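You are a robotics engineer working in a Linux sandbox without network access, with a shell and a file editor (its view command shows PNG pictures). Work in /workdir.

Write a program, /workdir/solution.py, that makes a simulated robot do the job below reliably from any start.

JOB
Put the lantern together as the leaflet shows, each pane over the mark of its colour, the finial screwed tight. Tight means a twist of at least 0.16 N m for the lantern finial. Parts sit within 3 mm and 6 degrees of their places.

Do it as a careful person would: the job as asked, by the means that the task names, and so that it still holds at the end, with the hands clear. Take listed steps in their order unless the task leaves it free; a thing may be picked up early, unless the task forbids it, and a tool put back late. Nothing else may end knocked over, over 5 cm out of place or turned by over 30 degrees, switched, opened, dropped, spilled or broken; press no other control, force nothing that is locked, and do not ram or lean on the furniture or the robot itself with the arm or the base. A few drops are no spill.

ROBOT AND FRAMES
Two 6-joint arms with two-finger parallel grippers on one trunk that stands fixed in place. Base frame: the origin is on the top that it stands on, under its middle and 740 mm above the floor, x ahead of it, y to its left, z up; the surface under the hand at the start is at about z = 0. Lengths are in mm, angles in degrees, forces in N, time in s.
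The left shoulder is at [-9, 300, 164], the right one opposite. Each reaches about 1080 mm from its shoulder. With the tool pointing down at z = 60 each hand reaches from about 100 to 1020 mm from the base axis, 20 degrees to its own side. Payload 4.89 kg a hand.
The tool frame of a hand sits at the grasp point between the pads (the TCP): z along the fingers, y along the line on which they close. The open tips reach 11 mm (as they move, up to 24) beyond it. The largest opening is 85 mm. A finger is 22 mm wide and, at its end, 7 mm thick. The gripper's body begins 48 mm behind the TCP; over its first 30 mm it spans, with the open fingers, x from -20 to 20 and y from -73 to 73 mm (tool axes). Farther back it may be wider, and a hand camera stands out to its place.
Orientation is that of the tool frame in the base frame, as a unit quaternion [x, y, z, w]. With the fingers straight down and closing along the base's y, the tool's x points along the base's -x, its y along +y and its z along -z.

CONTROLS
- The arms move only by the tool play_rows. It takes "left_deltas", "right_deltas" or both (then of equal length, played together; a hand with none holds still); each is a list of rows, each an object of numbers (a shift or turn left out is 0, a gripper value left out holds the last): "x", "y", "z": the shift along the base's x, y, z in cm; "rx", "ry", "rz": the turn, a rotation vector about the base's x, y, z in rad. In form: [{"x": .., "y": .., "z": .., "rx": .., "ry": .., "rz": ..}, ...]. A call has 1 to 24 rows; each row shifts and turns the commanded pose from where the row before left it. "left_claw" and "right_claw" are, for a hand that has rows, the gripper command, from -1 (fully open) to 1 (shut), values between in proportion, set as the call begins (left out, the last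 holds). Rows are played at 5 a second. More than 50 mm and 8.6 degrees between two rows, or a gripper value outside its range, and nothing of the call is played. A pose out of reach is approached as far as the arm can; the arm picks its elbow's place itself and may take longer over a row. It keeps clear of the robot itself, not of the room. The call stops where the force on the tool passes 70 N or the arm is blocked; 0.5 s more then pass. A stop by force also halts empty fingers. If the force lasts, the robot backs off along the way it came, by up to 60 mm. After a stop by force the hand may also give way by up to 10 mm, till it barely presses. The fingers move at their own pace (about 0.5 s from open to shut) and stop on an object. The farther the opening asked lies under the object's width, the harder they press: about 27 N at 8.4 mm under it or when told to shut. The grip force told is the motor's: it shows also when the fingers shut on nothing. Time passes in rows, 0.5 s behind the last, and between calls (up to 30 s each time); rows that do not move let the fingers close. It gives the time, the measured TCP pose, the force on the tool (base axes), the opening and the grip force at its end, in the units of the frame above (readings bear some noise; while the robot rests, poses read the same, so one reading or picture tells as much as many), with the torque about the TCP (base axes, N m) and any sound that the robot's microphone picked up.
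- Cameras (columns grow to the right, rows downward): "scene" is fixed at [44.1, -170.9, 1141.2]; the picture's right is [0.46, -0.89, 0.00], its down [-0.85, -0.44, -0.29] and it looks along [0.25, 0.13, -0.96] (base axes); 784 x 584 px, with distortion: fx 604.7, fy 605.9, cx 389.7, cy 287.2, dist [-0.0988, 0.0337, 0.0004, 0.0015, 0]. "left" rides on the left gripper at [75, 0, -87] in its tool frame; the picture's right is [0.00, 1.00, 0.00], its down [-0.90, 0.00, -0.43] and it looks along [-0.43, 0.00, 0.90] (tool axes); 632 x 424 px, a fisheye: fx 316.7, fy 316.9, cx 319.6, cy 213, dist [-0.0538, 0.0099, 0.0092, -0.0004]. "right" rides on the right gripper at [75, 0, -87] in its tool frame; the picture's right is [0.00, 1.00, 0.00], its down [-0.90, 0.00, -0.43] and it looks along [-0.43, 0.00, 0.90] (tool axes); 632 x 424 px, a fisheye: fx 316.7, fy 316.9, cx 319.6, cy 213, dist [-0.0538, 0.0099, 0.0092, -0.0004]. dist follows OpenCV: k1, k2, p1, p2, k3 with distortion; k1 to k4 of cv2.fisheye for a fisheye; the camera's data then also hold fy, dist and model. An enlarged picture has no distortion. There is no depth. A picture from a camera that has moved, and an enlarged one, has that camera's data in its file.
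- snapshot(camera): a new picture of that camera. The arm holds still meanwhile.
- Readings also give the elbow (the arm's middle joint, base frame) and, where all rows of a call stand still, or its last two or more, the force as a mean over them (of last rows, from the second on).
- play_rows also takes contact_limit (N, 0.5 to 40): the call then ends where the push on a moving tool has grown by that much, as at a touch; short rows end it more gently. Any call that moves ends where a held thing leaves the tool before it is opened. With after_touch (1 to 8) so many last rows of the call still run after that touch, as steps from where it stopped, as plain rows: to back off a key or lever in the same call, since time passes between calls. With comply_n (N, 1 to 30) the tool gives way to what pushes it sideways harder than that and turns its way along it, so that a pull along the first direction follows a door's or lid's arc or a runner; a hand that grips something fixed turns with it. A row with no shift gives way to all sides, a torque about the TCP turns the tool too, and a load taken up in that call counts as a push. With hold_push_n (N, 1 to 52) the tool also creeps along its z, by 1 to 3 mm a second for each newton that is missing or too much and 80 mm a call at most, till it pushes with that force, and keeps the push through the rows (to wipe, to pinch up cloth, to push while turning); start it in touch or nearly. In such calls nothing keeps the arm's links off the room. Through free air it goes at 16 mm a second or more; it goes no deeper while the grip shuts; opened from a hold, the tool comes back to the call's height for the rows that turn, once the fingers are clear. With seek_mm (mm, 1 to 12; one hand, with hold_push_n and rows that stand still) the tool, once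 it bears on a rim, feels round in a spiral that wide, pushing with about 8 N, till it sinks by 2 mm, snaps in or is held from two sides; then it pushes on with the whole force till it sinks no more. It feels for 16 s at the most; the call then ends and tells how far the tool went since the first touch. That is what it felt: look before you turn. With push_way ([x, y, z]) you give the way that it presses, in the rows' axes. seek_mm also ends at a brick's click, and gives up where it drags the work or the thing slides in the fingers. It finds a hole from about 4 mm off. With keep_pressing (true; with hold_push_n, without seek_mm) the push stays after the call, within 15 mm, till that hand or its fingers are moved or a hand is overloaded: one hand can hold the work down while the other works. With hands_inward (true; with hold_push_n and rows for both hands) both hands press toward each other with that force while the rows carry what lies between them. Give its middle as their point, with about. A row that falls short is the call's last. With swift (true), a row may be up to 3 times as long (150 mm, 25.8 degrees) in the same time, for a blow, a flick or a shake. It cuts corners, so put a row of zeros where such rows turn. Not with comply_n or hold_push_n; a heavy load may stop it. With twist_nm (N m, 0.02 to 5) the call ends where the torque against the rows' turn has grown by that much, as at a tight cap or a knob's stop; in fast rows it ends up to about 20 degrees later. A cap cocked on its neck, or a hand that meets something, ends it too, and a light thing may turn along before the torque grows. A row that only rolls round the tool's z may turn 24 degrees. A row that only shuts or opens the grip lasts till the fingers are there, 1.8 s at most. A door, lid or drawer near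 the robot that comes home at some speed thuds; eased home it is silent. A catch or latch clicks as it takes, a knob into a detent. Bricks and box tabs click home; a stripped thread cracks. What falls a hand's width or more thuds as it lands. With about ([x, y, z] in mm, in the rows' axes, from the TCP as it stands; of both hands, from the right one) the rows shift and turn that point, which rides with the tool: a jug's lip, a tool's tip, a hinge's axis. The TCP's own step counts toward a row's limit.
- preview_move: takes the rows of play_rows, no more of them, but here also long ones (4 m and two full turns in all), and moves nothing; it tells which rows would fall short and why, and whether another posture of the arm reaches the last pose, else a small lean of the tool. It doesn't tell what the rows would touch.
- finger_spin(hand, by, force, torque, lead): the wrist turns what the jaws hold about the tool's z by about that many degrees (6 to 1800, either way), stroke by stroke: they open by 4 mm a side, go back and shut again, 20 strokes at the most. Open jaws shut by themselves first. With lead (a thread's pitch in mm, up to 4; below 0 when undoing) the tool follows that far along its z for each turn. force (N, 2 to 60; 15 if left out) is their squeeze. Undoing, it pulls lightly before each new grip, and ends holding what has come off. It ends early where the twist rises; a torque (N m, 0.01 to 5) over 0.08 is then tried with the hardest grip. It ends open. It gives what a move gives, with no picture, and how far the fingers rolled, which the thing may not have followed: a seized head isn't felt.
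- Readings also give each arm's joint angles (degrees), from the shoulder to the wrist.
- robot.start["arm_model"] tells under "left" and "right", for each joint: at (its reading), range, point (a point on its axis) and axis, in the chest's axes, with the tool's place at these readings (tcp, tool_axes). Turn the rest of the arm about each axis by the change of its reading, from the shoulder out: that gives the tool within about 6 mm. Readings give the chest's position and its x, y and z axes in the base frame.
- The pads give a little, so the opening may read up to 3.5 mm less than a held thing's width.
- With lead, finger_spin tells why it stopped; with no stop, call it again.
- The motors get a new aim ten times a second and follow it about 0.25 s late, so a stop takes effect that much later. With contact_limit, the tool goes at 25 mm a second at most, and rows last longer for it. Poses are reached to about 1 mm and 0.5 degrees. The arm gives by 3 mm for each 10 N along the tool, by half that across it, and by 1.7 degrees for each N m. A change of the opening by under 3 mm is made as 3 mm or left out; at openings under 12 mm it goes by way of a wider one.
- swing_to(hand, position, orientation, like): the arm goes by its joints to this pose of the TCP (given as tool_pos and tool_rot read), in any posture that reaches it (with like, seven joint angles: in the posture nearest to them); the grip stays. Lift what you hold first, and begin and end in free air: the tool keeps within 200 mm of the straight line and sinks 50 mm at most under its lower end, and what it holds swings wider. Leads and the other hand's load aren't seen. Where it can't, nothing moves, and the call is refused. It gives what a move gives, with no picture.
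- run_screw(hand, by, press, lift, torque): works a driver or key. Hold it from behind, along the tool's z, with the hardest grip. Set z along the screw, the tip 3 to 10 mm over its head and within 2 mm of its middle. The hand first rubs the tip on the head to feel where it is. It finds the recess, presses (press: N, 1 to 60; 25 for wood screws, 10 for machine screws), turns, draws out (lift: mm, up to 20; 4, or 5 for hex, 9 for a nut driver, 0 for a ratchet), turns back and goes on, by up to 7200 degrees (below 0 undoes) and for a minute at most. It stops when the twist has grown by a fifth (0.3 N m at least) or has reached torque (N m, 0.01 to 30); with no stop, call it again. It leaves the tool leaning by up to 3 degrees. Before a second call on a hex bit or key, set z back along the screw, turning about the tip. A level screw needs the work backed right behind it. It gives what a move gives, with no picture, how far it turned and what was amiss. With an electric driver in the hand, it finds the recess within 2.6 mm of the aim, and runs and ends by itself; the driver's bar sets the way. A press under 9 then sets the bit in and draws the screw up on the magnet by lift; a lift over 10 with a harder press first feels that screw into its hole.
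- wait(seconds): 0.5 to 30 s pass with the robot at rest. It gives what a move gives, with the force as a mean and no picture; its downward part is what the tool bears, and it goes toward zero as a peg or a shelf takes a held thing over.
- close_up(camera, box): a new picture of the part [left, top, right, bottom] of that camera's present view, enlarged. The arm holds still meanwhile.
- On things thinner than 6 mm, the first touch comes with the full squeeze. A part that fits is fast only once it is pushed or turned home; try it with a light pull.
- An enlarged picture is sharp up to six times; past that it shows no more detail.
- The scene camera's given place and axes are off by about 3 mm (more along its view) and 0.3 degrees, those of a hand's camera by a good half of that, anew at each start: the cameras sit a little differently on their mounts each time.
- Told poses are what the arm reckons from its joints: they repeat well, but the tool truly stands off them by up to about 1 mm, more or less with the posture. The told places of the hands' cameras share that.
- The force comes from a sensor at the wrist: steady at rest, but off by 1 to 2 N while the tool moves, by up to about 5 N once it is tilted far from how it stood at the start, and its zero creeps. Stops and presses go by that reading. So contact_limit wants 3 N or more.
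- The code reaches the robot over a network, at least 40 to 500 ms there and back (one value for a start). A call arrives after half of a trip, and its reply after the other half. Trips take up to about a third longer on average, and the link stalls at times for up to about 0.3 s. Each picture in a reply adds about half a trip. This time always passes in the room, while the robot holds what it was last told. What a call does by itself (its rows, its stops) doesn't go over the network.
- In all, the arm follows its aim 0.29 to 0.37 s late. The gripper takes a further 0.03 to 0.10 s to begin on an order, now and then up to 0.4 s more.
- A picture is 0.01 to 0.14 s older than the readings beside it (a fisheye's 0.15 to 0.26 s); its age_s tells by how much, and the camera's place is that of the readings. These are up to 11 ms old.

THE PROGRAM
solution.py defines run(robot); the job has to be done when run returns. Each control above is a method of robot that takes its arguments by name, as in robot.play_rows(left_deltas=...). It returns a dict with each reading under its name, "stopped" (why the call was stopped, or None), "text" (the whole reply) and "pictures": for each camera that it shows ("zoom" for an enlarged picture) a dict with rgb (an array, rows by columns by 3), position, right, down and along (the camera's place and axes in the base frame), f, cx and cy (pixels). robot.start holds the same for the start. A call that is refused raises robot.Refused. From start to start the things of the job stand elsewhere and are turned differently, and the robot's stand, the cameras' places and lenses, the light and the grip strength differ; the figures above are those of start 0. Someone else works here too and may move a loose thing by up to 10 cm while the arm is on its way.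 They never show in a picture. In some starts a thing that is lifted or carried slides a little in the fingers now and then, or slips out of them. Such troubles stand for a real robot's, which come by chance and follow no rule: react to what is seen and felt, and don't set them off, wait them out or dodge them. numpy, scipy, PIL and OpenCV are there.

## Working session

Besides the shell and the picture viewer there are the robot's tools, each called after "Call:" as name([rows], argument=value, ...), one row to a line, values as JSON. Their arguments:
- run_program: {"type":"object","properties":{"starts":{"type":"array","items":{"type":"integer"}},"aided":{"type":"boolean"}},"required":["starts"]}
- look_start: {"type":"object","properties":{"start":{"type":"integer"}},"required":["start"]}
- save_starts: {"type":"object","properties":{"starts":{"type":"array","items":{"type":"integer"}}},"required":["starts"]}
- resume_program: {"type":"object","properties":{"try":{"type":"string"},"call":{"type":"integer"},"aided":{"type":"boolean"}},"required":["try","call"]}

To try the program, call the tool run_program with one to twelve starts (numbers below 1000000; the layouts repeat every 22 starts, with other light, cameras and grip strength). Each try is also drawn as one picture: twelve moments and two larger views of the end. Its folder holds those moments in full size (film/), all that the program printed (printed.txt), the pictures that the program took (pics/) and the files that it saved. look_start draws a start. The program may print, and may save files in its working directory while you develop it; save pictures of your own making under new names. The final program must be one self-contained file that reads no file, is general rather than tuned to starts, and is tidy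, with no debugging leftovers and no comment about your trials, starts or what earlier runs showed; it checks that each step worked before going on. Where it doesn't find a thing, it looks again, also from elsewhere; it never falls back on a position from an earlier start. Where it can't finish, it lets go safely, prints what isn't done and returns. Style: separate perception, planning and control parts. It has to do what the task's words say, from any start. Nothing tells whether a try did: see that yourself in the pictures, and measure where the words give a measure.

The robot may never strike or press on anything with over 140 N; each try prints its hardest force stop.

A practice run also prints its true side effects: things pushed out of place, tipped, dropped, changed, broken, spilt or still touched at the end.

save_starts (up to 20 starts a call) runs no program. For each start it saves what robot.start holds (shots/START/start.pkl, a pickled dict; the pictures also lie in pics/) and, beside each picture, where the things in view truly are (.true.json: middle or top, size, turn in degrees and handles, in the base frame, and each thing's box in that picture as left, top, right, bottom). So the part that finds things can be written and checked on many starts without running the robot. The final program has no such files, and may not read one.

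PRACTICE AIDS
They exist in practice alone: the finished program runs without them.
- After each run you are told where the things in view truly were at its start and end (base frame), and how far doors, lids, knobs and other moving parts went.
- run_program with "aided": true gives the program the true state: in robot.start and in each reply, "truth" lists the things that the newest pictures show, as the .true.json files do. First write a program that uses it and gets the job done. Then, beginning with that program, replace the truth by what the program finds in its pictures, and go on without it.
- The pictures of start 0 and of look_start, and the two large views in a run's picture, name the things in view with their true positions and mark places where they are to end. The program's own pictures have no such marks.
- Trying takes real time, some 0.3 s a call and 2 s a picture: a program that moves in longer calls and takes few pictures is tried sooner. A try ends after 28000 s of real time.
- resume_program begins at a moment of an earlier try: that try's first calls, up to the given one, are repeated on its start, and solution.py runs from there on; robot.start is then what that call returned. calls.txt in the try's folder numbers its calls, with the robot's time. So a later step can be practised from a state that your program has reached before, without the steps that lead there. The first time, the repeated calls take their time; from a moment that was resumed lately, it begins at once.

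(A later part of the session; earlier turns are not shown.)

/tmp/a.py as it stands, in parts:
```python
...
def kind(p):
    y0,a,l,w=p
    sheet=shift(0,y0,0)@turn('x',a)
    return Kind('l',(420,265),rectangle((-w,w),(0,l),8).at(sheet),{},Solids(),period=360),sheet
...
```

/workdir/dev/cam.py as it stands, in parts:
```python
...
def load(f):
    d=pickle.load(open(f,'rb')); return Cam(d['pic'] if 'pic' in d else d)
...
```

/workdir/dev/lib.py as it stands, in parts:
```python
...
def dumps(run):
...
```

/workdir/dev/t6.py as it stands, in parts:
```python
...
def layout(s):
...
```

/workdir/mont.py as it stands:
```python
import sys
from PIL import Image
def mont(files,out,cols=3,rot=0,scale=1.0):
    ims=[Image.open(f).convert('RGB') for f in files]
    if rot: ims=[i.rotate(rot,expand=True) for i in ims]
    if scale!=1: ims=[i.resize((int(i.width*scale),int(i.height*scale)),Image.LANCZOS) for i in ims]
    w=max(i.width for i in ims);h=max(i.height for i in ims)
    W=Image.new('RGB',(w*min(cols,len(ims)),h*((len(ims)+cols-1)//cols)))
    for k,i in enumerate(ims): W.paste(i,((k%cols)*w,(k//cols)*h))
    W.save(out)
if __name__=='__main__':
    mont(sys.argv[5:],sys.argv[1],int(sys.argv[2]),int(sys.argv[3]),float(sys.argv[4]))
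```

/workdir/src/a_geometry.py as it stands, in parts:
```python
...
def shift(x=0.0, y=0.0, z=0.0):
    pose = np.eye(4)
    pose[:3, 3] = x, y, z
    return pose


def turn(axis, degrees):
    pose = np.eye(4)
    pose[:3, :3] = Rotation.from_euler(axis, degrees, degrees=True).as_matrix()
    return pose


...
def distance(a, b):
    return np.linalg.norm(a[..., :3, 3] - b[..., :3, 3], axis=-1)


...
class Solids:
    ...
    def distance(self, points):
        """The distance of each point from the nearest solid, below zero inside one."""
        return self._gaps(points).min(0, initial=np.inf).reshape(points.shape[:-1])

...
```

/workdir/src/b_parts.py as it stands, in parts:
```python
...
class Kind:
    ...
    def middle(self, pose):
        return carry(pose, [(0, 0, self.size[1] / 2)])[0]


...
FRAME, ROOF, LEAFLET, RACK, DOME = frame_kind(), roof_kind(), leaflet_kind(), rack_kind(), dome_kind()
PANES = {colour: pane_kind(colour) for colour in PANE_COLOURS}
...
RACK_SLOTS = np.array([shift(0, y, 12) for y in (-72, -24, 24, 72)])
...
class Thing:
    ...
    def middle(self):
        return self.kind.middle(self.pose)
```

```bash
cd /workdir && cat src/i_job.py dev/log.py dev/exp9.py dev/srev.py dev/show.py dev/lib.py dev/rev.py
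```

```text
# ============================================================================ the job: looking about

TALL_THINGS = [LEAFLET, ROOF, FRAME, RACK, RACK]
SMALL_THINGS = [DOME, CANDLE, FINIAL, CUP]
# Out and up, and how far the wrist is pitched, swung and rolled; none of them turns the shoulder.
OUTLOOKS = [(340, 450, 10, 0, 0), (400, 450, -25, 0, 0), (400, 450, 0, 0, 100), (400, 450, 0, 0, -100),
            (280, 560, -10, 25, 0), (280, 560, -10, -25, 0), (520, 400, -45, 0, 0)]
SPOTS = np.array([(x, y, 0) for y in (-280, -560, 0, 280, 560) for x in (200, 450)], float)


class Scout:
    """Takes the cameras to where they can see, and keeps the room up to date."""

    def __init__(self, eyes, mover, room):
        self.eyes, self.mover, self.room = eyes, mover, room

    def _outlooks(self):
        """Moves both hands from one high outlook to the next, and gives what they see."""
        for out, height, pitch, swing, roll in OUTLOOKS:
            moved = []
            for side, arm in self.room.arms.items():
                pan = self.mover.hands.joints(side)[0]
                if self.mover.try_to_go(side, arm.posture(pan, out, height) + (0, 0, 0, pitch, swing, roll or pan)):
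                    moved.append(side)
            yield [self.eyes.wide(side) for side in moved]

    def _looks(self, point, side=None, away=190):
        """Moves a hand, later the other one, from one viewpoint of a point to the next, and names it."""
        side = side or SIDES[int(point[1] < 0)]
        for hand in (side, other(side)):
            for posture in self.mover.planner().viewpoints(hand, point, away):
                if self.mover.try_to_go(hand, posture):
                    yield hand

    def _sweep(self, near=None):
        """Moves the hands all over the table, from a point outward, and gives what they see."""
        for spot in SPOTS if near is None else SPOTS[np.linalg.norm(SPOTS - near, axis=1).argsort()]:
            for side in itertools.islice(self._looks(spot, away=330), 2):
                yield [self.eyes.wide(side)]

    def _gather(self, kinds, round_of_views):
        """Looks until a thing of each of the kinds has been noted; tells which are still missing."""
        missing = list(kinds)
        for views in round_of_views:
            for kind in list(missing):
                if fit := self.eyes.discover(views, kind):
                    missing.remove(kind)
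                    self.room.things.append(thing := Thing(kind, fit.pose))
                    if kind is RACK:
                        self.room.things += map(Thing, PANES.values(), fit.pose @ RACK_SLOTS, [thing] * 4)
            if not missing:
                break
        return missing

    def survey(self):
        """Finds the things on the table, and how the cameras sit."""
        for side in SIDES:
            self.mover.rise(side)
        if missing := self._gather(TALL_THINGS, self._outlooks()):
            raise Stuck(f"the {missing[0].name} is not to be seen")
        self.room.outline_table()
        self.calibrate()
        for thing in self.room.all_of(RACK) + self.room.all_of(ROOF):
            self.inspect(thing, 2 if thing.kind is RACK else 1)
        self._gather(SMALL_THINGS, self._sweep())

    def calibrate(self):
        """Calibrates each camera that is not yet, and can get over the lantern."""
        mark = next((roof for roof in self.room.all_of(ROOF) if roof.fitted), self.room.all_of(FRAME)[0])
        for side in SIDES:
            fits = []
            for posture in () if side in self.eyes.corrections else self.mover.planner().viewpoints(side, mark.middle(), 150):
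                if self.mover.try_to_go(side, posture, opening=FULL_OPENING) and (fit := self._sight(side, mark)):
                    fits = [earlier for earlier in fits if distance(earlier.pose, fit.pose) < 12] + [fit]
                if len(fits) == 3:
                    self.eyes.corrections[side], pose = calibration(fits, self.eyes.screen([mark]) + mark.kind.core.at(fit.pose))
                    self.room.relocate(mark, pose)
                    break

    def _sight(self, side, thing):
        """Notes where a thing is, if the hand sees it from where it stands, in its place or moved."""
        fit = self.eyes.measure(side, thing)
        if not fit.good and fit.share > 0.25 and not thing.fitted:
            fit = self.eyes.discover([self.eyes.wide(side)], thing.kind, self.room.group(thing))
        if not (fit and fit.good):
            return None
        fit.pose = thing.kind.nearest_alike(fit.pose, thing.pose)
        self.room.relocate(thing, fit.pose)
        if thing.kind is RACK:
            self.eyes.read_rack(fit.view, thing)
        return fit

    def inspect(self, thing, times=1):
        """Measures a thing from close above, from that many sides."""
        sights = (self._sight(side, thing) for side in itertools.islice(self._looks(thing.middle()), times + 3))
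        return any(itertools.islice(filter(None, sights), times - 1, times))

    def locate(self, side, thing):
        """Measures a thing from where the hand is or, failing that, from elsewhere."""
        looks = itertools.chain([side], self._looks(thing.middle(), side))
        if any(self._sight(hand, thing) for hand in itertools.islice(looks, 6)):
            return
        for views in () if thing.fitted else self._sweep(thing.middle()):
            if fit := self.eyes.discover(views, thing.kind, self.room.group(thing)):
                self.room.relocate(thing, thing.kind.nearest_alike(fit.pose, thing.pose))
                return
        raise Stuck(f"the {thing.kind.name} is not to be found")

    def find(self, kind, near):
        """Searches for a part of which no loose one is known."""
        for rack in self.room.all_of(RACK) * 2 if kind in PANES.values() else ():
            self.inspect(rack, 3)
            if self.room.loose(kind):
                return
        if kind in PANES.values() or self._gather([kind], self._sweep(near)):
            raise Stuck(f"no {kind.name} is to be found")

    def confirm(self, side, thing):
        """Whether a part is seen to sit where it was put."""
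        for hand in itertools.islice(itertools.chain([side], self._looks(thing.middle(), side)), 7):
            fit = self.eyes.confirm(hand, thing)
            if fit.good and np.linalg.norm(thing.kind.middle(fit.pose) - thing.middle()) < 3 and lean(fit.pose) < 5:
                return True
        return False


# ============================================================================ the job: fitting the parts

ATTEMPTS = 12    # moves and setbacks for one part
FINIAL_TORQUE = 0.24
SOCKET_PLAY = 6.0    # of the shut fingers in the frame's socket
MOST_SLIDE = 18.0    # of a part between the pads
FEELING_PATTERN = [HERE] + [turn("z", bearing) @ shift(out) @ turn("z", -bearing)
                            for out, first in ((1.8, 0), (3.1, 30)) for bearing in first + np.array([0, 180, 120, 300, 240, 60])]


class Fitter:
    """Takes the parts and puts them in their places."""

    def __init__(self, scout, mover, room):
        self.scout, self.mover, self.room = scout, mover, room
        self.hands, self.eyes = mover.hands, scout.eyes

    def make_room(self):
        """Drags the frame by its socket, as little as it takes, if it stands where a shoulder has to pass."""
        frame = self.room.all_of(FRAME)[0]
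        for _ in range(3):
            if not (plan := self.mover.planner().frame_drag()):
                return
            (hold, drag), expected = plan, frame.pose
            self.mover.go(hold, FULL_OPENING)
            self.scout.locate(hold.side, frame)
            if distance(frame.pose, expected) > 3:
                continue
            self._return_to(hold)
            self.hands.grip(hold.side, 0)
            tool = frame.pose @ inverse(expected) @ hold.pose @ hold.grip
            with self.mover.reaching(hold.side, hold.lift @ tool):
                if not self.mover.feel(hold.side, tool):
                    self.mover.slide(hold.side, shift(*SOCKET_PLAY * unit(drag[:3, 3])) @ drag @ tool, 1.5)
                    self.room.relocate(frame, drag @ frame.pose)
                    self.mover.slide(hold.side, drag @ tool, 1.5)
                    self.mover.slide(hold.side, hold.lift @ drag @ tool)
            self.hands.grip(hold.side, FULL_OPENING)
            self.scout.locate(hold.side, frame)

    def fit(self, kind):
        for _ in range(ATTEMPTS):
            try:
                if self.room.load is None:
                    self._fetch(kind)
                hold = self.mover.planner().next_hold() or self.mover.planner().next_hold(onward=False)
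                if hold is None:
                    raise Stuck(f"there is no place for the {kind.name}")
                self._place(hold)
                if hold.place.final:
                    return
            except Setback as setback:
                print(f"{kind.name}: {setback}")
        raise Stuck(f"the {kind.name} could not be fitted")

    def put_away(self):
        """Sets down what is still held."""
        for _ in range(3):
            with contextlib.suppress(Setback):
                if self.room.load and (hold := self.mover.planner().next_hold(onward=False)):
                    self._place(hold)

    def _fetch(self, kind):
        if not self.room.loose(kind):
            self.scout.find(kind, self.mover.last_load_at)
        self.scout.calibrate()
        move = self.mover.planner().first_move(self.room.loose(kind))
        if move is None:
            self.mover.withdraw()
            for thing in self.room.loose(kind):
                self.scout.inspect(thing.carrier or thing)
            raise Setback("no way to fit it is known")
        thing, hold = move
        side, width = hold.side, HANDLING[kind].width
        self.mover.go(hold, width + WIDE_LEEWAY)
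        self.scout.locate(side, thing.carrier or thing)
        pose = kind.nearest_alike(thing.pose, hold.pose)
        if thing not in self.room.all_of(kind) or distance(pose, hold.pose) > 7 or angle_between(pose, hold.pose) > 10:
            raise Setback("it is not where it was")
        self._return_to(hold)
        with self.mover.reaching(side, hold.lift @ pose @ hold.grip):
            if self.mover.feel(side, pose @ hold.grip):
                raise Setback("the fingers met something on the way down")
            if not max(1.0, width - 5) < self.hands.grip(side, 0) < width + 4:
                self.hands.grip(side, width + WIDE_LEEWAY)
                raise Setback("the fingers did not close on it")
            error = untwist(inverse(pose @ hold.grip) @ self.hands.pose(side))
            self.room.take(side, thing, hold.grip @ twist(error * (1, 0, 1, 0, 1, 0)))

    def _return_to(self, hold):
        now, above = self.hands.pose(hold.side), hold.lift @ hold.pose @ hold.grip
        if distance(now, above) > 5 or angle_between(now, above) > 5:
            self.mover.go(hold)

    def _grip_as_seen(self):
        """The grip on the held part; a pane is seen edge-on there, which tells too little."""
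        load = self.room.load
        fit = load.thing.kind not in PANES.values() and self.eyes.in_hand()
        return inverse(fit.pose) @ self.hands.pose(load.side) if fit and fit.good else load.grip

    def _place(self, hold):
        side, thing, pose = hold.side, self.room.load.thing, hold.pose
        handling = HANDLING[thing.kind]
        self.mover.go(hold)
        if base := self.room.all_of(handling.base)[0] if hold.place.final else hold.place.carrier:
            on_base = inverse(base.pose) @ pose
            self.scout.locate(side, base)
            pose = base.pose @ on_base
            if distance(pose, hold.pose) > 5 or angle_between(pose, hold.pose) > 5:
                raise Setback(f"the {base.kind.name} is not where it was")
            self._return_to(hold)
        screwed = hold.place.final and thing.kind is FINIAL
        rest, grip = shift(z=THREAD_LENGTH * screwed) @ pose, self._grip_as_seen()
        guide = handling.guide if hold.place.final else SLOT_DEPTH if base else 0.0
        with self.mover.reaching(side, hold.lift @ pose @ grip):
            self.mover.feel(side, shift(z=guide + MOST_SLIDE) @ rest @ grip)
            self._seat(side, rest, grip, guide)
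            if screwed:
                self._screw()
            self.hands.grip(side, handling.width + NARROW_LEEWAY)
            self.room.let_go(pose, hold.place.carrier)
        if hold.place.final and not self.scout.confirm(side, thing):
            self.room.things.remove(thing)
            raise Setback("it is not seen in its place")

    def _seat(self, side, rest, grip, guide):
        """Lowers the held part into its guide, feeling about for it where the part lands on the rim."""
        inside_guide = min(guide - 2.2, MOST_SLIDE) if guide else MOST_SLIDE
        for count, offset in enumerate(FEELING_PATTERN):
            if count:
                self.mover.hop(side, offset @ rest @ grip)
            if self.mover.sink(side, offset @ rest @ grip) < inside_guide:
                return
            if count % 6 == 0:
                grip = self._grip_as_seen()
                if (self.hands.pose(side) @ inverse(grip))[2, 3] - rest[2, 3] < inside_guide:
                    return
        raise Setback("it does not go home")

    def _screw(self):
        side = self.room.load.side
        for _ in range(5):
            if self.hands.spin(side, 900, FINIAL_TORQUE):
                return
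        raise Stuck("the finial does not get tight")


def run(robot):
    hands, room = Hands(robot), Room(robot.start)
    mover = Mover(hands, room)
    scout = Scout(Eyes(robot, hands, room), mover, room)
    fitter = Fitter(scout, mover, room)
    to_do = list(STEPS)
    try:
        scout.survey()
        fitter.make_room()
        while to_do:
            fitter.fit(to_do[0])
            del to_do[0]
    except (Stuck, Setback, robot.Refused) as trouble:
        print(f"Stopped: {trouble}. Not done: {', '.join(kind.name for kind in to_do)}.")
    with contextlib.suppress(Stuck, Setback, robot.Refused):
        fitter.put_away()
        mover.withdraw()


# ---- development logging (not part of the final program)
import time as _time
_LOG = open("log.txt", "w", buffering=1)
_ST = {"truth": None, "n": 0, "pic": 0, "t0": _time.time()}
_NAMES = {"cup": "candle cup", "rack": "pane holder", "leaflet": "leaflet"}


def _log(*a):
    print(f"[{_ST['n']}]", *a, file=_LOG)


def _r(v, n=1):
    return np.round(np.asarray(v, float), n).tolist()


def _true(kind, point):
    name = _NAMES.get(kind.name, "lantern " + kind.name.split()[-1])
    c = [t for t in _ST["truth"] or [] if t["name"] == name]
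    return min(c, key=lambda t: np.linalg.norm(np.array(t["centre"]) - point), default=None)


def _fit(f):
    if f is None:
        return "None"
    m = f.kind.middle(f.pose)
    s = f"{f.kind.name} {_r(m)} yaw{heading(f.pose, 2 if 45 < lean(f.pose) < 135 else 0):.1f} lean{lean(f.pose):.1f} s{f.support:.2f} p{f.paint:.2f} v{f.share:.2f} m{f.merit:.0f} {'GOOD' if f.good else 'bad'} pic{getattr(f.view, 'n', '')}"
    t = _true(f.kind, m)
    if t:
        c = carry(f.pose, [(0, 0, {"candle": 35.5}.get(f.kind.name, f.kind.size[1] / 2))])[0]
        s += f" err{_r(c - t['centre'])} T(yaw{t['yaw']:.0f} tilt{t['tilt']})"
    return s


class _Robot:
    def __init__(self, robot):
        self._robot, self.start, self.Refused = robot, robot.start, robot.Refused

    def __getattr__(self, name):
        def call(**k):
            out = getattr(self._robot, name)(**k)
            _ST["n"] += 1
            _ST["truth"] = out.get("truth") or _ST["truth"]
            if out.get("stopped") and "as much as was asked" not in out["stopped"] or out.get("sound"):
                _log("  STOP", name, out.get("stopped"), out.get("sound"))
            return out
        return call


def _wrap(owner, name, after):
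    inner = owner[name] if isinstance(owner, dict) else getattr(owner, name)

    def outer(*a, **k):
        try:
            out = inner(*a, **k)
        except (Setback, Stuck) as e:
            _log(f"  !{name} {type(e).__name__} {e}")
            raise
        text = after(out, *a, **k)
        if text:
            _log(text)
        return out
    owner.__setitem__(name, outer) if isinstance(owner, dict) else setattr(owner, name, outer)


import pickle as _pickle
_DUMP = open("dump.pkl", "wb")


def _dump(**k):
    _pickle.dump(dict(n=_ST["n"], truth=_ST["truth"], **k), _DUMP)
    _DUMP.flush()


def _tag(view, eyes, side, picture):
    view.n = _ST["n"]
    load = eyes.room.load
    _dump(side=side, pose=view.pose.copy(), grey=eyes.greys[side], balls=view.balls, tool=eyes.hands.pose(side),
          things=[(t.kind.name, t.pose.copy(), t.fitted) for t in eyes.room.things], opening=eyes.hands.opening(side),
          load=load and (load.side, load.thing.kind.name, load.grip, eyes.hands.pose(load.side)))


def _hand(out, eyes):
    load = eyes.room.load
    d = untwist(inverse(eyes.hands.pose(load.side) @ inverse(load.grip)) @ out.pose)
    return f"  in_hand d{_r(d)} " + _fit(out)


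_wrap(Eyes, "_view", _tag)
_wrap(globals(), "search", lambda f, *a, **k: "  search " + _fit(f))
_wrap(globals(), "read_slot", lambda f, *a, **k: "    slot " + _fit(f))
_wrap(globals(), "calibration", lambda o, *a: f"calibration {_r(untwist(o[0]), 2)} {_r(o[1][:3, 3])}")
_wrap(Eyes, "in_hand", _hand)
_wrap(Eyes, "confirm", lambda f, e, s, t: f"  confirm d{_r(f.kind.middle(f.pose) - t.middle())} " + _fit(f))
_wrap(Mover, "try_to_go", lambda o, m, side, goal, *a, **k: None if o else f"  NO WAY {side} {_r(goal, 0)} from {_r(m.hands.joints(side), 0)} other {_r(m.hands.joints(other(side)), 0)}")
_wrap(Mover, "feel", lambda o, m, side, goal, *a: f"    feel {side} touched={o} off{_r(m.hands.pose(side)[:3, 3] - goal[:3, 3])} F{m.hands.reading[side + '_force']}")
_wrap(Mover, "sink", lambda o, m, side, goal: f"  sink h{o:.1f} {m.room.load.thing.kind.name}")
_wrap(Eyes, "measure", lambda f, *a, **k: "  measure " + _fit(f))
_wrap(Mover, "slide", lambda o, m, side, goal, *a: f"  slide off{_r(m.hands.pose(side)[:3, 3] - goal[:3, 3])} {angle_between(m.hands.pose(side), goal):.2f}" if distance(m.hands.pose(side), goal) > 0.45 else None)
_wrap(Hands, "grip", lambda o, h, side, w: f"  grip {w} -> {o}")
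_wrap(Hands, "spin", lambda o, h, side, *a: f"  spin {o} z{h.pose(side)[2, 3]} rolled {h.reading.get('fingers rolled')} T{h.reading[side + '_ft_torque']} {h.reading['stopped']}")
_wrap(Planner, "first_move", lambda o, *a: f"PICK {o[0].kind.name} {o[1].side} at {_r(o[0].middle(), 0)} tilt{180 - lean(o[1].grip):.0f} cost{o[1].cost:.0f} q{_r(o[1].postures[0], 0)} t={_time.time() - _ST['t0']:.0f}" if o else "PICK none")
_wrap(Planner, "next_hold", lambda o, *a, **k: f"PUT final={o.place.final} {_r(o.pose[:3, 3], 0)} lean{lean(o.pose):.0f} cost{o.cost:.0f} q{_r(o.postures[0], 0)}" if o else "PUT none")
for _name in ("_fetch", "_place"):
    _wrap(Fitter, _name, lambda *a: None)
_wrap(Scout, "survey", lambda o, s: "SURVEY " + "; ".join(f"{t.kind.name} {_r(t.middle()[:2], 0)}" for t in s.room.things))
_plain_run = run


def run(robot):
    _plain_run(_Robot(robot))
    _log(f"END t={_time.time() - _ST['t0']:.0f}")


def _plain_run(robot):
    hands, room = Hands(robot), Room(robot.start)
    mover = Mover(hands, room)
    scout = Scout(Eyes(robot, hands, room), mover, room)
    fitter = Fitter(scout, mover, room)
    scout.survey()
    fitter.make_room()
    _log("FINAL " + "; ".join(f"{t.kind.name} {_r(t.middle()[:2], 0)}" for t in room.things))
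exec(open('/workdir/dev/t6.py').read().split("if __name__")[0])
import re,collections
for r in sys.argv[1:]:
    s=int(r.split('start')[1]); L=open(r+'/log.txt').read().splitlines(); T=layout(s)
    fin=[l for l in L if 'SURVEY' in l]
    out=f'{r[5:]} L{s%22} '
    if not fin: print(out,'NO SURVEY',L[-3:]); continue
    out+=fin[0].split()[0]+' '
    items=[(m[0].strip(),np.array([float(m[1]),float(m[2])])) for m in re.findall(r'([a-z ]+) \[(-?[\d.]+), (-?[\d.]+)\]',fin[0].split('SURVEY')[1])]
    for t in T:
        c=[(np.linalg.norm(p-t.middle()[:2]),n) for n,p in items if n.split()[-1]==t.kind.name.split()[-1]]
        if not c: out+=f'MISSING {t.kind.name}; '; continue
        d,n=min(c)
        if d>(6 if t.kind is LEAFLET else 3.5) or n!=t.kind.name: out+=f'{t.kind.name} off {d:.0f} as {n}; '
    if len(items)!=len(T): out+=f'COUNT {len(items)} '
    n=collections.Counter(); worst=[]
    for l in L:
        m=re.search(r'search (\w+) .* s([\d.]+) p([\d.]+) v([\d.]+) m.*?(err\[(.*?)\])',l)
        if m:
            e=np.linalg.norm([float(x) for x in m[6].split(',')]); sp=[float(m[k]) for k in (2,3,4)]
            n[m[1]]+=1
            if e>12 and sp[0]>0.55 and sp[1]>0.4 and sp[2]>0.4: worst.append(f'FALSE {l[:5]} {m[1]} {sp}')
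            if e<6 and not(sp[0]>0.65 and sp[1]>0.5) and sp[2]>.5: worst.append(f'weak {l[:5]} {m[1]} {sp}')
    print(out,dict(n),worst,'NOWAY',sum('NO WAY' in l for l in L),[l for l in L if 'STOP' in l or '!' in l])
"""python3 dev/show.py cols scale run:n,n,n run:n ..."""
import sys; sys.path.insert(0,'/workdir/dev'); sys.path.insert(0,'/workdir')
from lib import *
from mont import mont
fs=[]
for a in sys.argv[3:]:
    r,ns=a.split(':'); r=glob.glob(f'/workdir/runs/{r}')[0]
    fs+=[picfile(r,int(n)) for n in ns.split(',')]
mont(fs,'/workdir/pics/m.png',int(sys.argv[1]),0,float(sys.argv[2]))
import sys,glob,json,pickle,time
sys.path.insert(0,'/workdir/dev')
for f in sorted(glob.glob('/workdir/src/[a-z]_*.py')): exec(compile(open(f).read(),f,'exec'))
from PIL import Image
from cam import save,grid
def pic(f):
    if f.endswith('.pkl'):
        d=pickle.load(open(f,'rb')); return d['pic']
    p=json.load(open(f[:-4]+'.json')); p['rgb']=np.array(Image.open(f).convert('RGB')); return p
def draw(view,rgb,kind,pose,col=(0,255,0),screen=None,r=3,im=None):
    im=rgb.copy() if im is None else im
    t=Trace(view,kind,pose,screen or Solids(),320)
    off=view.edge_offsets(t.pixels,t.normals,4) if len(t.pixels) else []
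    for (u,v),o in zip(t.pixels,off): cv2.circle(im,(int(round(u*4)),int(round(v*4))),r,col if abs(o)<2 else (255,0,255),-1,cv2.LINE_AA,2)
    return im
KINDS={k.name:k for k in [FRAME,ROOF,LEAFLET,RACK,DOME,CUP,CANDLE,FINIAL,*PANES.values()]}
def dumps(run):
    run=glob.glob(f'/workdir/runs/{run}')[0] if not run.startswith(('/','runs')) else run
    files=[f for f in sorted(glob.glob(f'{run}/pics/*.png'),key=lambda f:int(f.split('/')[-1].split('_')[0])) if '/000_' not in f]
    out={}
    with open(f'{run}/dump.pkl','rb') as f:
        for file in files:
            try: d=pickle.load(f)
            except Exception: break
            d['file']=file; out[d['n']]=d
    return out
def picfile(run,n): return dumps(run)[n]['file']
def mkview(d):
    p=pic(d['file']); v=View(d['side'],p,d['pose'],d['grey'],d['balls']); v.rgb=p['rgb']; return v
"""Compact review of run logs: python3 dev/rev.py runs/023* ..."""
import sys,re,ast,os
import numpy as np
for d in sys.argv[1:]:
    L=open(os.path.join(d,'log.txt')).read().splitlines()
    print('=====',d,L[-1][:80])
    surveyed=False; seq=[]; nb=0
    for k,l in enumerate(L):
        n=l.split(']')[0]+']'
        m=re.search(r'err(\[[^\]]*\])',l); e=np.array(ast.literal_eval(m.group(1))) if m else None
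        if 'SURVEY' in l:
            surveyed=True; print(n,'survey done; bad searches',nb); continue
        if 'PICK' in l and 'none' not in l:
            m=re.search(r'PICK (.*?) (left|right) .*tilt(\d+)',l); seq.append(f"{n}{m.group(1).replace(' pane','')}:{m.group(2)[0]}{m.group(3) if m.group(3)!='0' else ''}"); continue
        if 'PUT final=False' in l: seq[-1]+='~'; continue
        show=False
        if '!' in l or 'NO WAY' in l or 'none' in l: show=True
        if 'STOP' in l and 'torque asked' not in l: show=True
        if ' sink h' in l and float(re.search(r'h(-?[\d.]+)',l.split('sink')[1]).group(1))>2: show=True
        if 'search' in l and not surveyed or 'measure' in l or 'search' in l and 'GOOD' in l and 'measure' not in L[min(k+1,len(L)-1)]:
            if 'bad' in l:
                nb+=1; show=surveyed and ' v0.0' not in l
            elif surveyed and e is not None and 2.2<np.abs(e[:2]).max(): show=True
            elif 'frame' in l and float(re.search(r' p([\d.]+)',l).group(1))<0.6: show=True
        if 'in_hand' in l:
            dd=np.array(ast.literal_eval(re.search(r' d(\[[^\]]*\])',l).group(1)))
            show='bad' in l or (e is not None and (np.abs(e[:2]).max()>1.7 or abs(e[2])>2.5)) or np.abs(dd).max()>2.5
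        if 'confirm' in l:
            dd=np.array(ast.literal_eval(re.search(r' d(\[[^\]]*\])',l).group(1)))
            show='bad' in l or np.abs(dd).max()>2
        if show: print(l[:170])
    print(' '.join(seq))
```

```bash
cd /workdir && python3 dev/srev.py runs/031_* ; ls runs | tail -20; grep -n "slot\|rack" runs/031_start54/log.txt | cut -c1-200 | head -60
```

```text
031_start26 L4 [104] MISSING finial; COUNT 16  {'roof': 2, 'frame': 2, 'dome': 1, 'candle': 1, 'finial': 9, 'cup': 1} ['weak [46]  finial [0.58, 0.89, 1.0]', 'weak [57]  finial [0.53, 0.88, 1.0]', 'weak [61]  finial [0.49, 0.8, 1.0]', 'weak [66]  finial [0.62, 0.94, 1.0]', 'weak [72]  finial [0.5, 0.91, 0.96]', 'weak [89]  finial [0.6, 0.72, 1.0]'] NOWAY 1 []
031_start29 L7 [68] red pane off 1 as green pane;  {'roof': 5, 'frame': 2, 'rack': 2, 'dome': 2, 'candle': 1, 'finial': 1, 'cup': 4} ['weak [58]  dome [0.62, 1.0, 1.0]'] NOWAY 0 []
031_start32 L10 [95] red pane off 0 as yellow pane; yellow pane off 49 as green pane; COUNT 16  {'leaflet': 1, 'roof': 7, 'frame': 5, 'rack': 2, 'dome': 2, 'candle': 1, 'finial': 3, 'cup': 5} ['weak [20]  roof [0.48, 0.96, 0.95]', 'FALSE [22]  rack [0.76, 0.94, 1.0]', 'weak [28]  roof [0.57, 0.86, 0.87]', 'weak [41]  roof [0.49, 1.0, 0.95]', 'weak [79]  roof [0.62, 0.79, 0.94]', 'weak [82]  dome [0.61, 0.99, 1.0]', 'weak [84]  finial [0.65, 0.87, 1.0]'] NOWAY 0 []
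031_start54 L10 [76] yellow pane off 1 as red pane;  {'roof': 5, 'frame': 2, 'rack': 6, 'dome': 2, 'candle': 1, 'finial': 2, 'cup': 4} ['FALSE [29]  rack [0.58, 0.6, 1.0]', 'FALSE [30]  rack [0.75, 0.7, 1.0]', 'weak [62]  roof [0.59, 0.7, 0.71]', 'weak [65]  dome [0.62, 0.99, 1.0]', 'weak [67]  finial [0.64, 0.89, 1.0]'] NOWAY 0 []
028_start28
028_start29
028_start30
028_start31
028_start32
028_start33
028_start34
028_start35
030_start36
030_start37
030_start38
030_start39
030_start40
030_start41
030_start42
030_start43
031_start26
031_start29
031_start32
031_start54
6:[13]   search rack [222.6, -31.6, 14.3] yaw174.1 lean0.0 s0.69 p0.81 v1.00 m362 GOOD pic13
7:[14]   search rack [203.4, 616.2, 14.0] yaw105.2 lean0.0 s0.25 p0.57 v1.00 m-283 bad pic14
8:[15]   search rack [201.8, 612.0, 14.0] yaw105.2 lean0.0 s0.25 p0.74 v1.00 m-295 bad pic15
9:[16]   search rack [253.2, 262.5, 14.0] yaw173.3 lean0.0 s0.27 p0.67 v0.57 m-102 bad pic16
11:[22]   search rack [275.7, 375.6, 14.0] yaw180.0 lean0.0 s0.44 p0.39 v0.90 m21 bad pic22 err[53.7, 406.6, -0.0] T(yaw-96 tilt0)
12:[23]   search rack [456.9, -237.1, 14.0] yaw65.6 lean0.0 s0.10 p0.05 v1.00 m-85 bad pic23 err[234.9, -206.1, 0.0] T(yaw-96 tilt0)
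13:[29]   search rack [277.0, 418.8, 14.1] yaw-0.1 lean0.0 s0.58 p0.60 v1.00 m142 GOOD pic29 err[55.0, 449.8, 0.1] T(yaw-96 tilt0)
14:[30]   search rack [277.0, 425.0, 13.9] yaw179.9 lean0.0 s0.75 p0.70 v1.00 m305 GOOD pic30 err[55.0, 456.0, -0.1] T(yaw-96 tilt0)
24:[49]   search rack [222.2, -32.2, 13.2] yaw174.2 lean0.0 s0.91 p1.00 v0.72 m489 GOOD pic49 err[0.2, -1.2, -0.8] T(yaw-96 tilt0)
25:[49]   measure rack [222.2, -32.2, 13.2] yaw174.2 lean0.0 s0.91 p1.00 v0.72 m489 GOOD pic49 err[0.2, -1.2, -0.8] T(yaw-96 tilt0)
26:[49]     slot yellow pane [229.6, 39.4, 56.6] yaw173.6 lean0.2 s0.78 p0.55 v0.77 m75 GOOD pic49 err[0.6, -0.6, -1.4] T(yaw-6 tilt0)
27:[49]     slot red pane [224.7, -8.2, 56.6] yaw174.7 lean0.0 s0.82 p0.92 v0.77 m116 GOOD pic49 err[0.7, -1.2, -1.4] T(yaw-6 tilt0)
28:[49]     slot blue pane [220.2, -56.1, 56.7] yaw174.2 lean0.3 s0.77 p0.47 v0.78 m65 GOOD pic49 err[1.2, -1.1, -1.3] T(yaw-6 tilt0)
29:[49]     slot green pane [215.2, -103.8, 56.6] yaw174.4 lean0.2 s0.79 p0.70 v0.78 m105 GOOD pic49 err[0.2, -0.8, -1.4] T(yaw-6 tilt0)
30:[52]   measure rack [222.3, -32.4, 13.2] yaw174.2 lean0.0 s0.94 p1.00 v0.72 m522 GOOD pic52 err[0.3, -1.4, -0.8] T(yaw-96 tilt0)
31:[52]     slot yellow pane [229.7, 39.3, 56.6] yaw174.2 lean0.1 s0.79 p0.42 v0.79 m72 GOOD pic52 err[0.7, -0.7, -1.4] T(yaw-6 tilt0)
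32:[52]     slot red pane [225.1, -8.5, 56.5] yaw174.5 lean0.1 s0.80 p0.52 v0.77 m76 GOOD pic52 err[1.1, -1.5, -1.5] T(yaw-6 tilt0)
33:[52]     slot blue pane [220.2, -56.3, 56.5] yaw174.4 lean0.1 s0.84 p0.97 v0.77 m124 GOOD pic52 err[1.2, -1.3, -1.5] T(yaw-6 tilt0)
34:[52]     slot green pane [215.5, -104.0, 56.5] yaw173.9 lean0.1 s0.83 p0.68 v0.78 m100 GOOD pic52 err[0.5, -1.0, -1.5] T(yaw-6 tilt0)
35:[55]   search rack [274.5, 425.4, 13.1] yaw179.9 lean0.0 s0.92 p1.00 v0.72 m504 GOOD pic55 err[-0.5, 0.4, -0.9] T(yaw-90 tilt0)
36:[55]   measure rack [274.5, 425.4, 13.1] yaw179.9 lean0.0 s0.92 p1.00 v0.72 m504 GOOD pic55 err[-0.5, 0.4, -0.9] T(yaw-90 tilt0)
37:[55]     slot yellow pane [275.1, 497.5, 56.5] yaw179.6 lean0.1 s0.65 p0.39 v0.80 m51 bad pic55 err[0.1, 0.5, -1.5] T(yaw0 tilt0)
38:[55]     slot green pane [274.8, 449.6, 56.4] yaw179.5 lean0.2 s0.78 p0.52 v0.79 m78 GOOD pic55 err[-0.2, 0.6, -1.6] T(yaw0 tilt0)
39:[55]     slot blue pane [274.7, 401.5, 56.5] yaw179.8 lean0.2 s0.79 p1.00 v0.78 m117 GOOD pic55 err[-0.3, 0.5, -1.5] T(yaw0 tilt0)
40:[55]     slot red pane [274.5, 353.6, 56.5] yaw-179.6 lean0.1 s0.71 p0.67 v0.79 m72 GOOD pic55 err[-0.5, 0.6, -1.5] T(yaw0 tilt0)
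41:[59]   measure rack [273.6, 425.3, 13.2] yaw179.9 lean0.0 s0.92 p1.00 v0.71 m367 GOOD pic59 err[-1.4, 0.3, -0.8] T(yaw-90 tilt0)
42:[59]     slot yellow pane [270.8, 497.5, 56.7] yaw-179.9 lean0.1 s0.28 p0.11 v0.79 m-13 bad pic59 err[-4.2, 0.5, -1.3] T(yaw0 tilt0)
43:[59]     slot green pane [277.4, 447.5, 56.3] yaw179.2 lean1.6 s0.51 p1.00 v0.79 m43 GOOD pic59 err[2.4, -1.5, -1.7] T(yaw0 tilt0)
44:[59]     slot blue pane [273.6, 401.6, 56.7] yaw179.5 lean0.1 s0.97 p0.80 v0.78 m184 GOOD pic59 err[-1.4, 0.6, -1.3] T(yaw0 tilt0)
45:[59]     slot red pane [273.0, 353.5, 56.6] yaw179.8 lean0.1 s0.95 p0.75 v0.78 m172 GOOD pic59 err[-2.0, 0.5, -1.4] T(yaw0 tilt0)
57:[76] SURVEY leaflet [576.0, 297.0]; frame [219.0, 207.0]; rack [222.0, -32.0]; yellow pane [230.0, 39.0]; red pane [225.0, -9.0]; blue pane [220.0, -56.0]; green pane [215.0, -104.0]; roof [200.0, 
67:[91] FINAL leaflet [576.0, 297.0]; frame [225.0, 191.0]; rack [222.0, -32.0]; yellow pane [230.0, 39.0]; red pane [225.0, -9.0]; blue pane [220.0, -56.0]; green pane [215.0, -104.0]; roof [200.0, 6
```

```bash
cd /workdir && python3 dev/show.py 3 0.7 031_start54:13,30,49,52,55,59
```

```text
(no output)
```

View /workdir/pics/m.png

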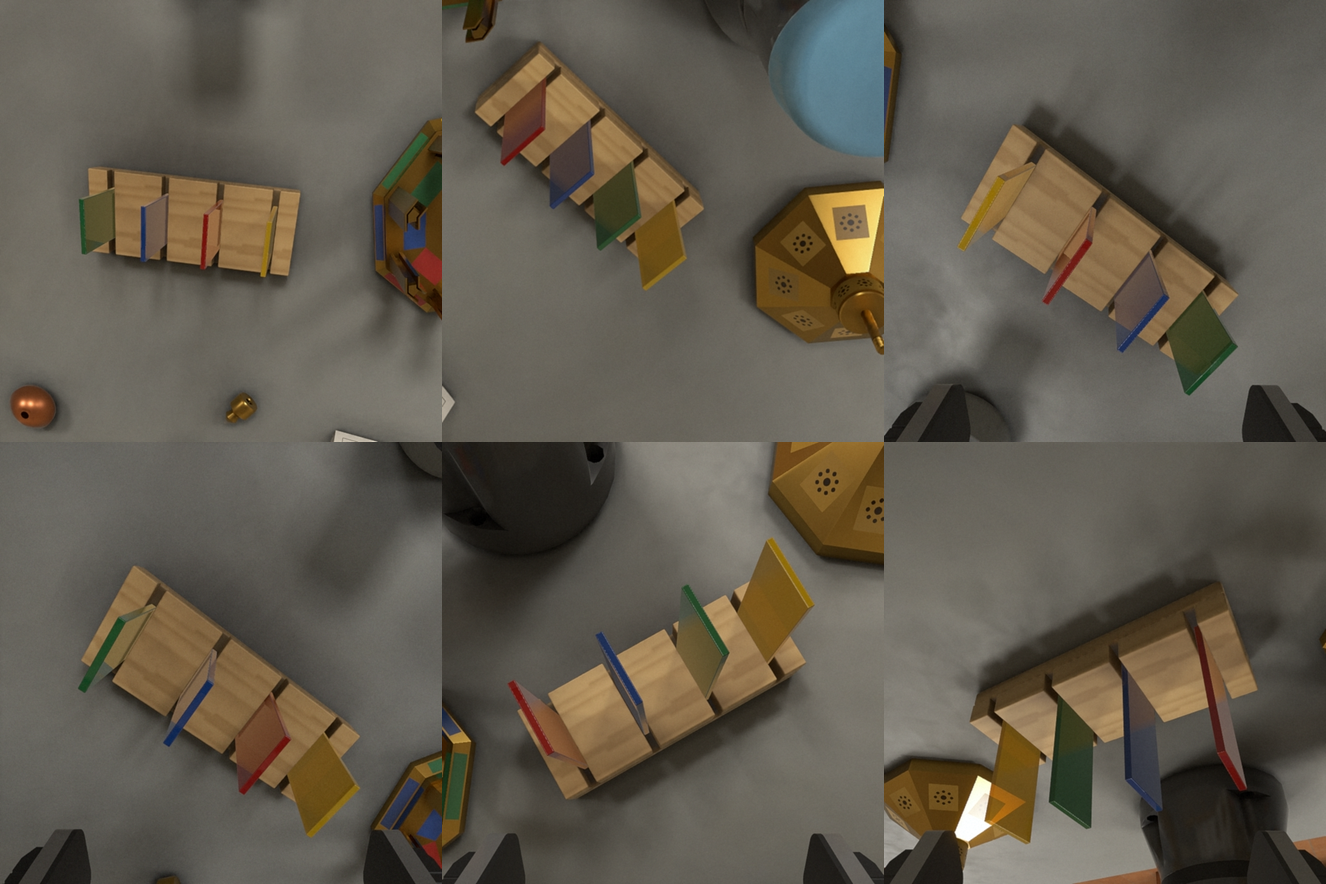

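```bash
cd /workdir && grep -n "slot\|rack" runs/031_start32/log.txt | cut -c1-170 | head -60; cat dev/t6.py | head -40; python3 -c "
import json,glob
f=sorted(glob.glob('shots/0/pics/*scene*.true.json'))[0]
d=json.load(open(f)); print(json.dumps(d)[:1500])"
```

```text
6:[11]   search rack [206.1, 612.6, 14.0] yaw134.3 lean0.0 s0.22 p0.73 v1.00 m-408 bad pic11
7:[12]   search rack [221.0, -33.7, 13.4] yaw174.1 lean0.0 s0.75 p0.96 v1.00 m582 GOOD pic12
8:[13]   search rack [193.5, 622.2, 14.0] yaw150.0 lean0.0 s0.22 p0.78 v1.00 m-442 bad pic13
9:[14]   search rack [249.9, 256.8, 14.0] yaw170.9 lean0.0 s0.26 p0.66 v0.57 m-112 bad pic14
10:[15]   search rack [457.7, -228.5, 14.0] yaw73.5 lean0.0 s0.07 p0.07 v1.00 m-98 bad pic15
12:[21]   search rack [207.2, 641.7, 14.1] yaw96.6 lean0.0 s0.24 p0.75 v1.00 m-207 bad pic21 err[-14.8, 672.7, 0.1] T(yaw-96 tilt0)
13:[22]   search rack [274.7, 427.2, 14.4] yaw0.1 lean0.0 s0.76 p0.94 v1.00 m447 GOOD pic22 err[52.7, 458.2, 0.4] T(yaw-96 tilt0)
27:[66]   measure rack [221.5, -31.4, 13.3] yaw174.2 lean0.0 s0.89 p1.00 v0.75 m494 GOOD pic66 err[-0.5, -0.4, -0.7] T(yaw-96 tilt0)
28:[66]     slot yellow pane [228.7, 40.3, 56.6] yaw174.2 lean0.1 s0.85 p0.92 v0.76 m118 GOOD pic66 err[-0.3, 0.3, -1.4] T(yaw-6 tilt0)
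29:[66]     slot red pane [222.5, -9.3, 56.8] yaw174.1 lean2.4 s0.32 p0.33 v0.77 m-10 bad pic66 err[-1.5, -2.3, -1.2] T(yaw-6 tilt0)
30:[66]     slot blue pane [218.4, -57.1, 56.8] yaw173.9 lean2.5 s0.45 p0.42 v0.79 m9 bad pic66 err[-0.6, -2.1, -1.2] T(yaw-6 tilt0)
31:[66]     slot green pane [214.2, -103.1, 56.6] yaw174.2 lean0.1 s0.96 p0.86 v0.79 m177 GOOD pic66 err[-0.8, -0.1, -1.4] T(yaw-6 tilt0)
32:[69]   measure rack [221.3, -31.3, 13.2] yaw174.1 lean0.0 s0.95 p1.00 v0.76 m558 GOOD pic69 err[-0.7, -0.3, -0.8] T(yaw-96 tilt0)
33:[69]     slot yellow pane [228.8, 40.5, 56.5] yaw174.2 lean0.2 s0.97 p0.51 v0.79 m123 GOOD pic69 err[-0.2, 0.5, -1.5] T(yaw-6 tilt0)
34:[69]     slot red pane [224.5, -5.6, 56.7] yaw174.0 lean2.5 s0.65 p0.34 v0.79 m38 bad pic69 err[0.5, 1.4, -1.3] T(yaw-6 tilt0)
35:[69]     slot blue pane [219.0, -55.0, 56.6] yaw174.2 lean0.1 s0.87 p0.67 v0.77 m100 GOOD pic69 err[-0.0, -0.0, -1.4] T(yaw-6 tilt0)
36:[69]     slot green pane [214.0, -102.7, 56.5] yaw174.0 lean0.3 s0.91 p1.00 v0.89 m128 GOOD pic69 err[-1.0, 0.3, -1.5] T(yaw-6 tilt0)
37:[72]   measure rack [275.1, 424.4, 14.2] yaw0.0 lean0.0 s0.85 p1.00 v0.75 m452 GOOD pic72 err[0.1, -0.6, 0.2] T(yaw-90 tilt0)
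38:[72]     slot red pane [275.0, 352.5, 57.5] yaw0.2 lean0.0 s0.78 p1.00 v0.77 m100 GOOD pic72 err[0.0, -0.5, -0.5] T(yaw0 tilt0)
39:[72]     slot blue pane [274.6, 402.3, 57.7] yaw0.1 lean2.5 s0.32 p0.33 v0.78 m-10 bad pic72 err[-0.4, 1.3, -0.3] T(yaw0 tilt0)
40:[72]     slot green pane [275.2, 448.4, 57.5] yaw-0.2 lean0.1 s0.82 p0.42 v0.79 m77 GOOD pic72 err[0.2, -0.6, -0.5] T(yaw0 tilt0)
41:[72]     slot yellow pane [275.0, 496.4, 57.4] yaw-0.2 lean0.1 s0.82 p0.41 v0.80 m95 GOOD pic72 err[0.0, -0.6, -0.6] T(yaw0 tilt0)
42:[76]   measure rack [274.4, 424.0, 14.1] yaw-0.1 lean0.0 s0.89 p1.00 v0.56 m259 GOOD pic76 err[-0.6, -1.0, 0.1] T(yaw-90 tilt0)
43:[76]     slot red pane [282.0, 347.5, 57.3] yaw-0.1 lean5.6 s0.16 p0.97 v0.80 m-96 bad pic76 err[7.0, -5.5, -0.7] T(yaw0 tilt0)
44:[76]     slot blue pane [278.0, 397.8, 57.5] yaw-0.2 lean2.7 s0.31 p1.00 v0.74 m-34 bad pic76 err[3.0, -3.2, -0.5] T(yaw0 tilt0)
45:[76]     slot green pane [276.9, 446.1, 57.5] yaw-0.3 lean2.4 s0.36 p1.00 v0.70 m-15 bad pic76 err[1.9, -2.9, -0.5] T(yaw0 tilt0)
46:[76]     slot yellow pane [275.5, 495.8, 57.7] yaw-0.3 lean0.4 s0.77 p0.05 v0.68 m27 bad pic76 err[0.5, -1.2, -0.3] T(yaw0 tilt0)
60:[95] SURVEY leaflet [576.0, 297.0]; frame [218.0, 208.0]; rack [221.0, -31.0]; yellow pane [229.0, 40.0]; yellow pane [224.0, -7.0]; blue pane [219.0, -55.0]; green pa
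71:[111] FINAL leaflet [576.0, 297.0]; frame [222.0, 186.0]; rack [221.0, -31.0]; yellow pane [229.0, 40.0]; yellow pane [224.0, -7.0]; blue pane [219.0, -55.0]; green pa
exec(open('/workdir/dev/lib.py').read())
LAY=json.load(open('/workdir/dev/layouts.json'))
KN={'frame':FRAME,'roof':ROOF,'holder':RACK,'leaflet':LEAFLET,'cup':CUP,'candle':CANDLE,'dome':DOME,'finial':FINIAL,'pane':PANES['red']}
def layout(s):
    L=[list(t) for t in LAY[str(s%22)]]
    if s%22==1 and not any(t[0]=='dome' for t in L): L.append(['dome',[38,-544,17],0])
    out=[]
    for n,c,y in L:
        if n=='holder' or any(t.kind is KN[n] and np.hypot(*(t.middle()[:2]-c[:2]))<20 for t in out): continue
        P=shift(c[0],c[1],12 if n=='pane' else 0)@turn('z',y)
        if n=='finial': P=P@FINIAL.resting(90)
        out.append(Thing(KN[n],P))
    panes=[t for t in out if t.kind is KN['pane']]; fr=[t for t in out if t.kind is FRAME][0]
    for sg in (-1,1):
        g=sorted([p for p in panes if (p.pose[1,3]-fr.pose[1,3])*sg>0],key=lambda p:p.pose[1,3])
        assert len(g)==4,(s,len(g))
        out.append(Thing(RACK,shift(*np.mean([p.pose[:2,3] for p in g],0),0)@turn('z',heading(g[0].pose))))
        for p,c in zip(g[::int(sg)],('red','blue','green','yellow') if sg>0 else ('yellow','red','blue','green')): p.kind=PANES[c]
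    return out

if __name__=='__main__':
  for s in range(1,11):
    st=pickle.load(open(f'/workdir/shots/{s}/start.pkl','rb')); R=Room(st); T=layout(s)
    for side in SIDES:
        f=sorted(glob.glob(f'/workdir/runs/020_start{s}/pics/*_{side}.png'))[1]; p=pic(f)
        balls=[]
        for sd in SIDES:
            q=R.posture(sd,st[sd+'_joint angles'][0],400,450); q[3]-=25; q[5]=q[0]; c,r=R.arms[sd].balls(q,hand_balls(85)); balls.append(np.c_[c,r])
        g=table_grey(p); v=View(p,None,g,np.vstack(balls)); line=f'{s} {side[0]} {g.astype(int)} '
        order=[LEAFLET,FRAME,ROOF,RACK,DOME,CANDLE,FINIAL,CUP]
        for k in order:
            scr=together([R.trunk]+[t.solids() for t in T if t.kind in order[:order.index(k)] or ('pane' in t.kind.name and order.index(k)>3)])
            hh=sorted(hints(v,k,scr),key=lambda h:-h[0]); pts=np.array([h[1] for h in hh]); val=[h[0] for h in hh]; hit=[]
            for t in T:
                if t.kind is k:
                    c=carry(t.pose,np.vstack(list(k.paint.values()))).mean(0)
                    if not v.open_to(c[None],scr)[0]: hit.append('hid'); continue
                    d=np.linalg.norm(v.project(pts)-v.project(c),axis=1)/v.scale(c) if len(pts) else np.array([999])
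                    hit.append(f'#{d.argmin()}:{d.min():.0f}/{val[d.argmin()]:.2f}' if d.min()<k.size[0]*.5+5 else 'MISS')
            line+=f"{k.name[:3]}[{len(pts)}]{','.join(hit)} "
{"time_s": 0.0, "things": [{"name": "lantern frame", "centre": [326.0, -89.0, 58.0], "size": [156.0, 156.0, 116.0], "yaw": 148.0, "tilt": 0, "foot_top_z": [0.0, 116.0], "box": [377, 258, 464, 356]}, {"name": "lantern pane", "centre": [238.0, -290.0, 58.0], "size": [40.0, 4.0, 91.0], "yaw": 12.0, "tilt": 0, "foot_top_z": [12.0, 103.0], "box": [494, 384, 508, 408]}, {"name": "lantern pane", "centre": [359.0, 127.0, 58.0], "size": [40.0, 4.0, 91.0], "yaw": 11.0, "tilt": 0, "foot_top_z": [12.0, 103.0], "box": [321, 222, 333, 258]}, {"name": "lantern roof", "centre": [186.0, 239.0, 61.0], "size": [146.0, 146.0, 121.0], "yaw": -156.0, "tilt": 0, "foot_top_z": [0.0, 121.0], "box": [198, 262, 277, 338]}, {"name": "lantern pane", "centre": [369.0, 80.0, 58.0], "size": [40.0, 4.0, 91.0], "yaw": 11.0, "tilt": 0, "foot_top_z": [12.0, 103.0], "box": [346, 228, 357, 264]}, {"name": "lantern pane", "centre": [228.0, -243.0, 58.0], "size": [40.0, 4.0, 91.0], "yaw": 12.0, "tilt": 0, "foot_top_z": [12.0, 103.0], "box": [467, 377, 481, 405]}, {"name": "lantern candle", "centre": [245.0, -566.0, 36.0], "size": [26.0, 26.0, 71.0], "yaw": 7.0, "tilt": 0, "foot_top_z": [0.0, 71.0], "box": [624, 459, 654, 474]}, {"name": "lantern pane", "centre": [350.0, 174.0, 58.0], "size": [40.0, 4.0, 91.0], "yaw": 11.0, "tilt": 0, "foot_top_z": [12.0, 103.0], "box": [297, 215, 311, 252]}, {"name": "lantern pane", "centre": [248.0, -337.0, 58.0], "size": [40.0, 4.0, 91.0], "yaw": 12.0, "tilt": 0, "foot_top_z": [1
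```

```bash
cd /workdir && ls -d runs/*/dump.pkl | sed 's/runs.//;s/.dump.pkl//' | tr '\n' ' '; cat > dev/t12.py <<'EOF'
"""rack close-ups of all logged runs -> cache of (run, n, rack pose, true colours per slot or None)"""
exec(open('/workdir/dev/t6.py').read().split("if __name__")[0])
import re
out=[]
for run in sorted(glob.glob('/workdir/runs/0*')):
    if not glob.glob(run+'/dump.pkl') or int(run.split('/')[-1][:3])<23: continue
    s=int(run.split('start')[1]); T=layout(s); D=dumps(run)
    for l in open(run+'/log.txt'):
        m=re.match(r'\[(\d+)\]   measure rack \[(.*?)\] yaw(\S+) .*GOOD',l)
        if not m: continue
        n=int(m[1]); c=[float(x) for x in m[2].split(',')]; P=shift(c[0],c[1],c[2]-14)@turn('z',float(m[3]))
        d=D[n]; tr=[t for t in d['truth'] or [] if t['name']=='lantern pane']
        rk=min([t for t in T if t.kind is RACK],key=lambda t:distance(t.pose,P))
        if distance(rk.pose,P)>8: print('moved',run,n); continue
        cols=[]
        for slot in P@RACK_SLOTS:
            t=min([t for t in T if t.kind in PANES.values()],key=lambda t:distance(t.pose,slot))
            there=any(np.linalg.norm(np.array(x['centre'])-t.middle())<15 for x in tr)
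            cols.append(t.kind.name.split()[0] if there else None)
        out.append((run,n,P,cols))
pickle.dump(out,open('/workdir/dev/racks.pkl','wb')); print(len(out), sum(c is not None for o in out for c in o[3]))
EOF
python3 dev/t12.py
```

```text
026_start1 026_start11 026_start12 026_start13 026_start14 026_start4 026_start5 026_start7 026_start8 026_start9 027_start22 027_start23 027_start24 027_start25 027_start26 027_start27 028_start28 028_start29 028_start30 028_start31 028_start32 028_start33 028_start34 028_start35 030_start36 030_start37 030_start38 030_start39 030_start40 030_start41 030_start42 030_start43 031_start26 031_start29 031_start32 031_start54 59 170
```

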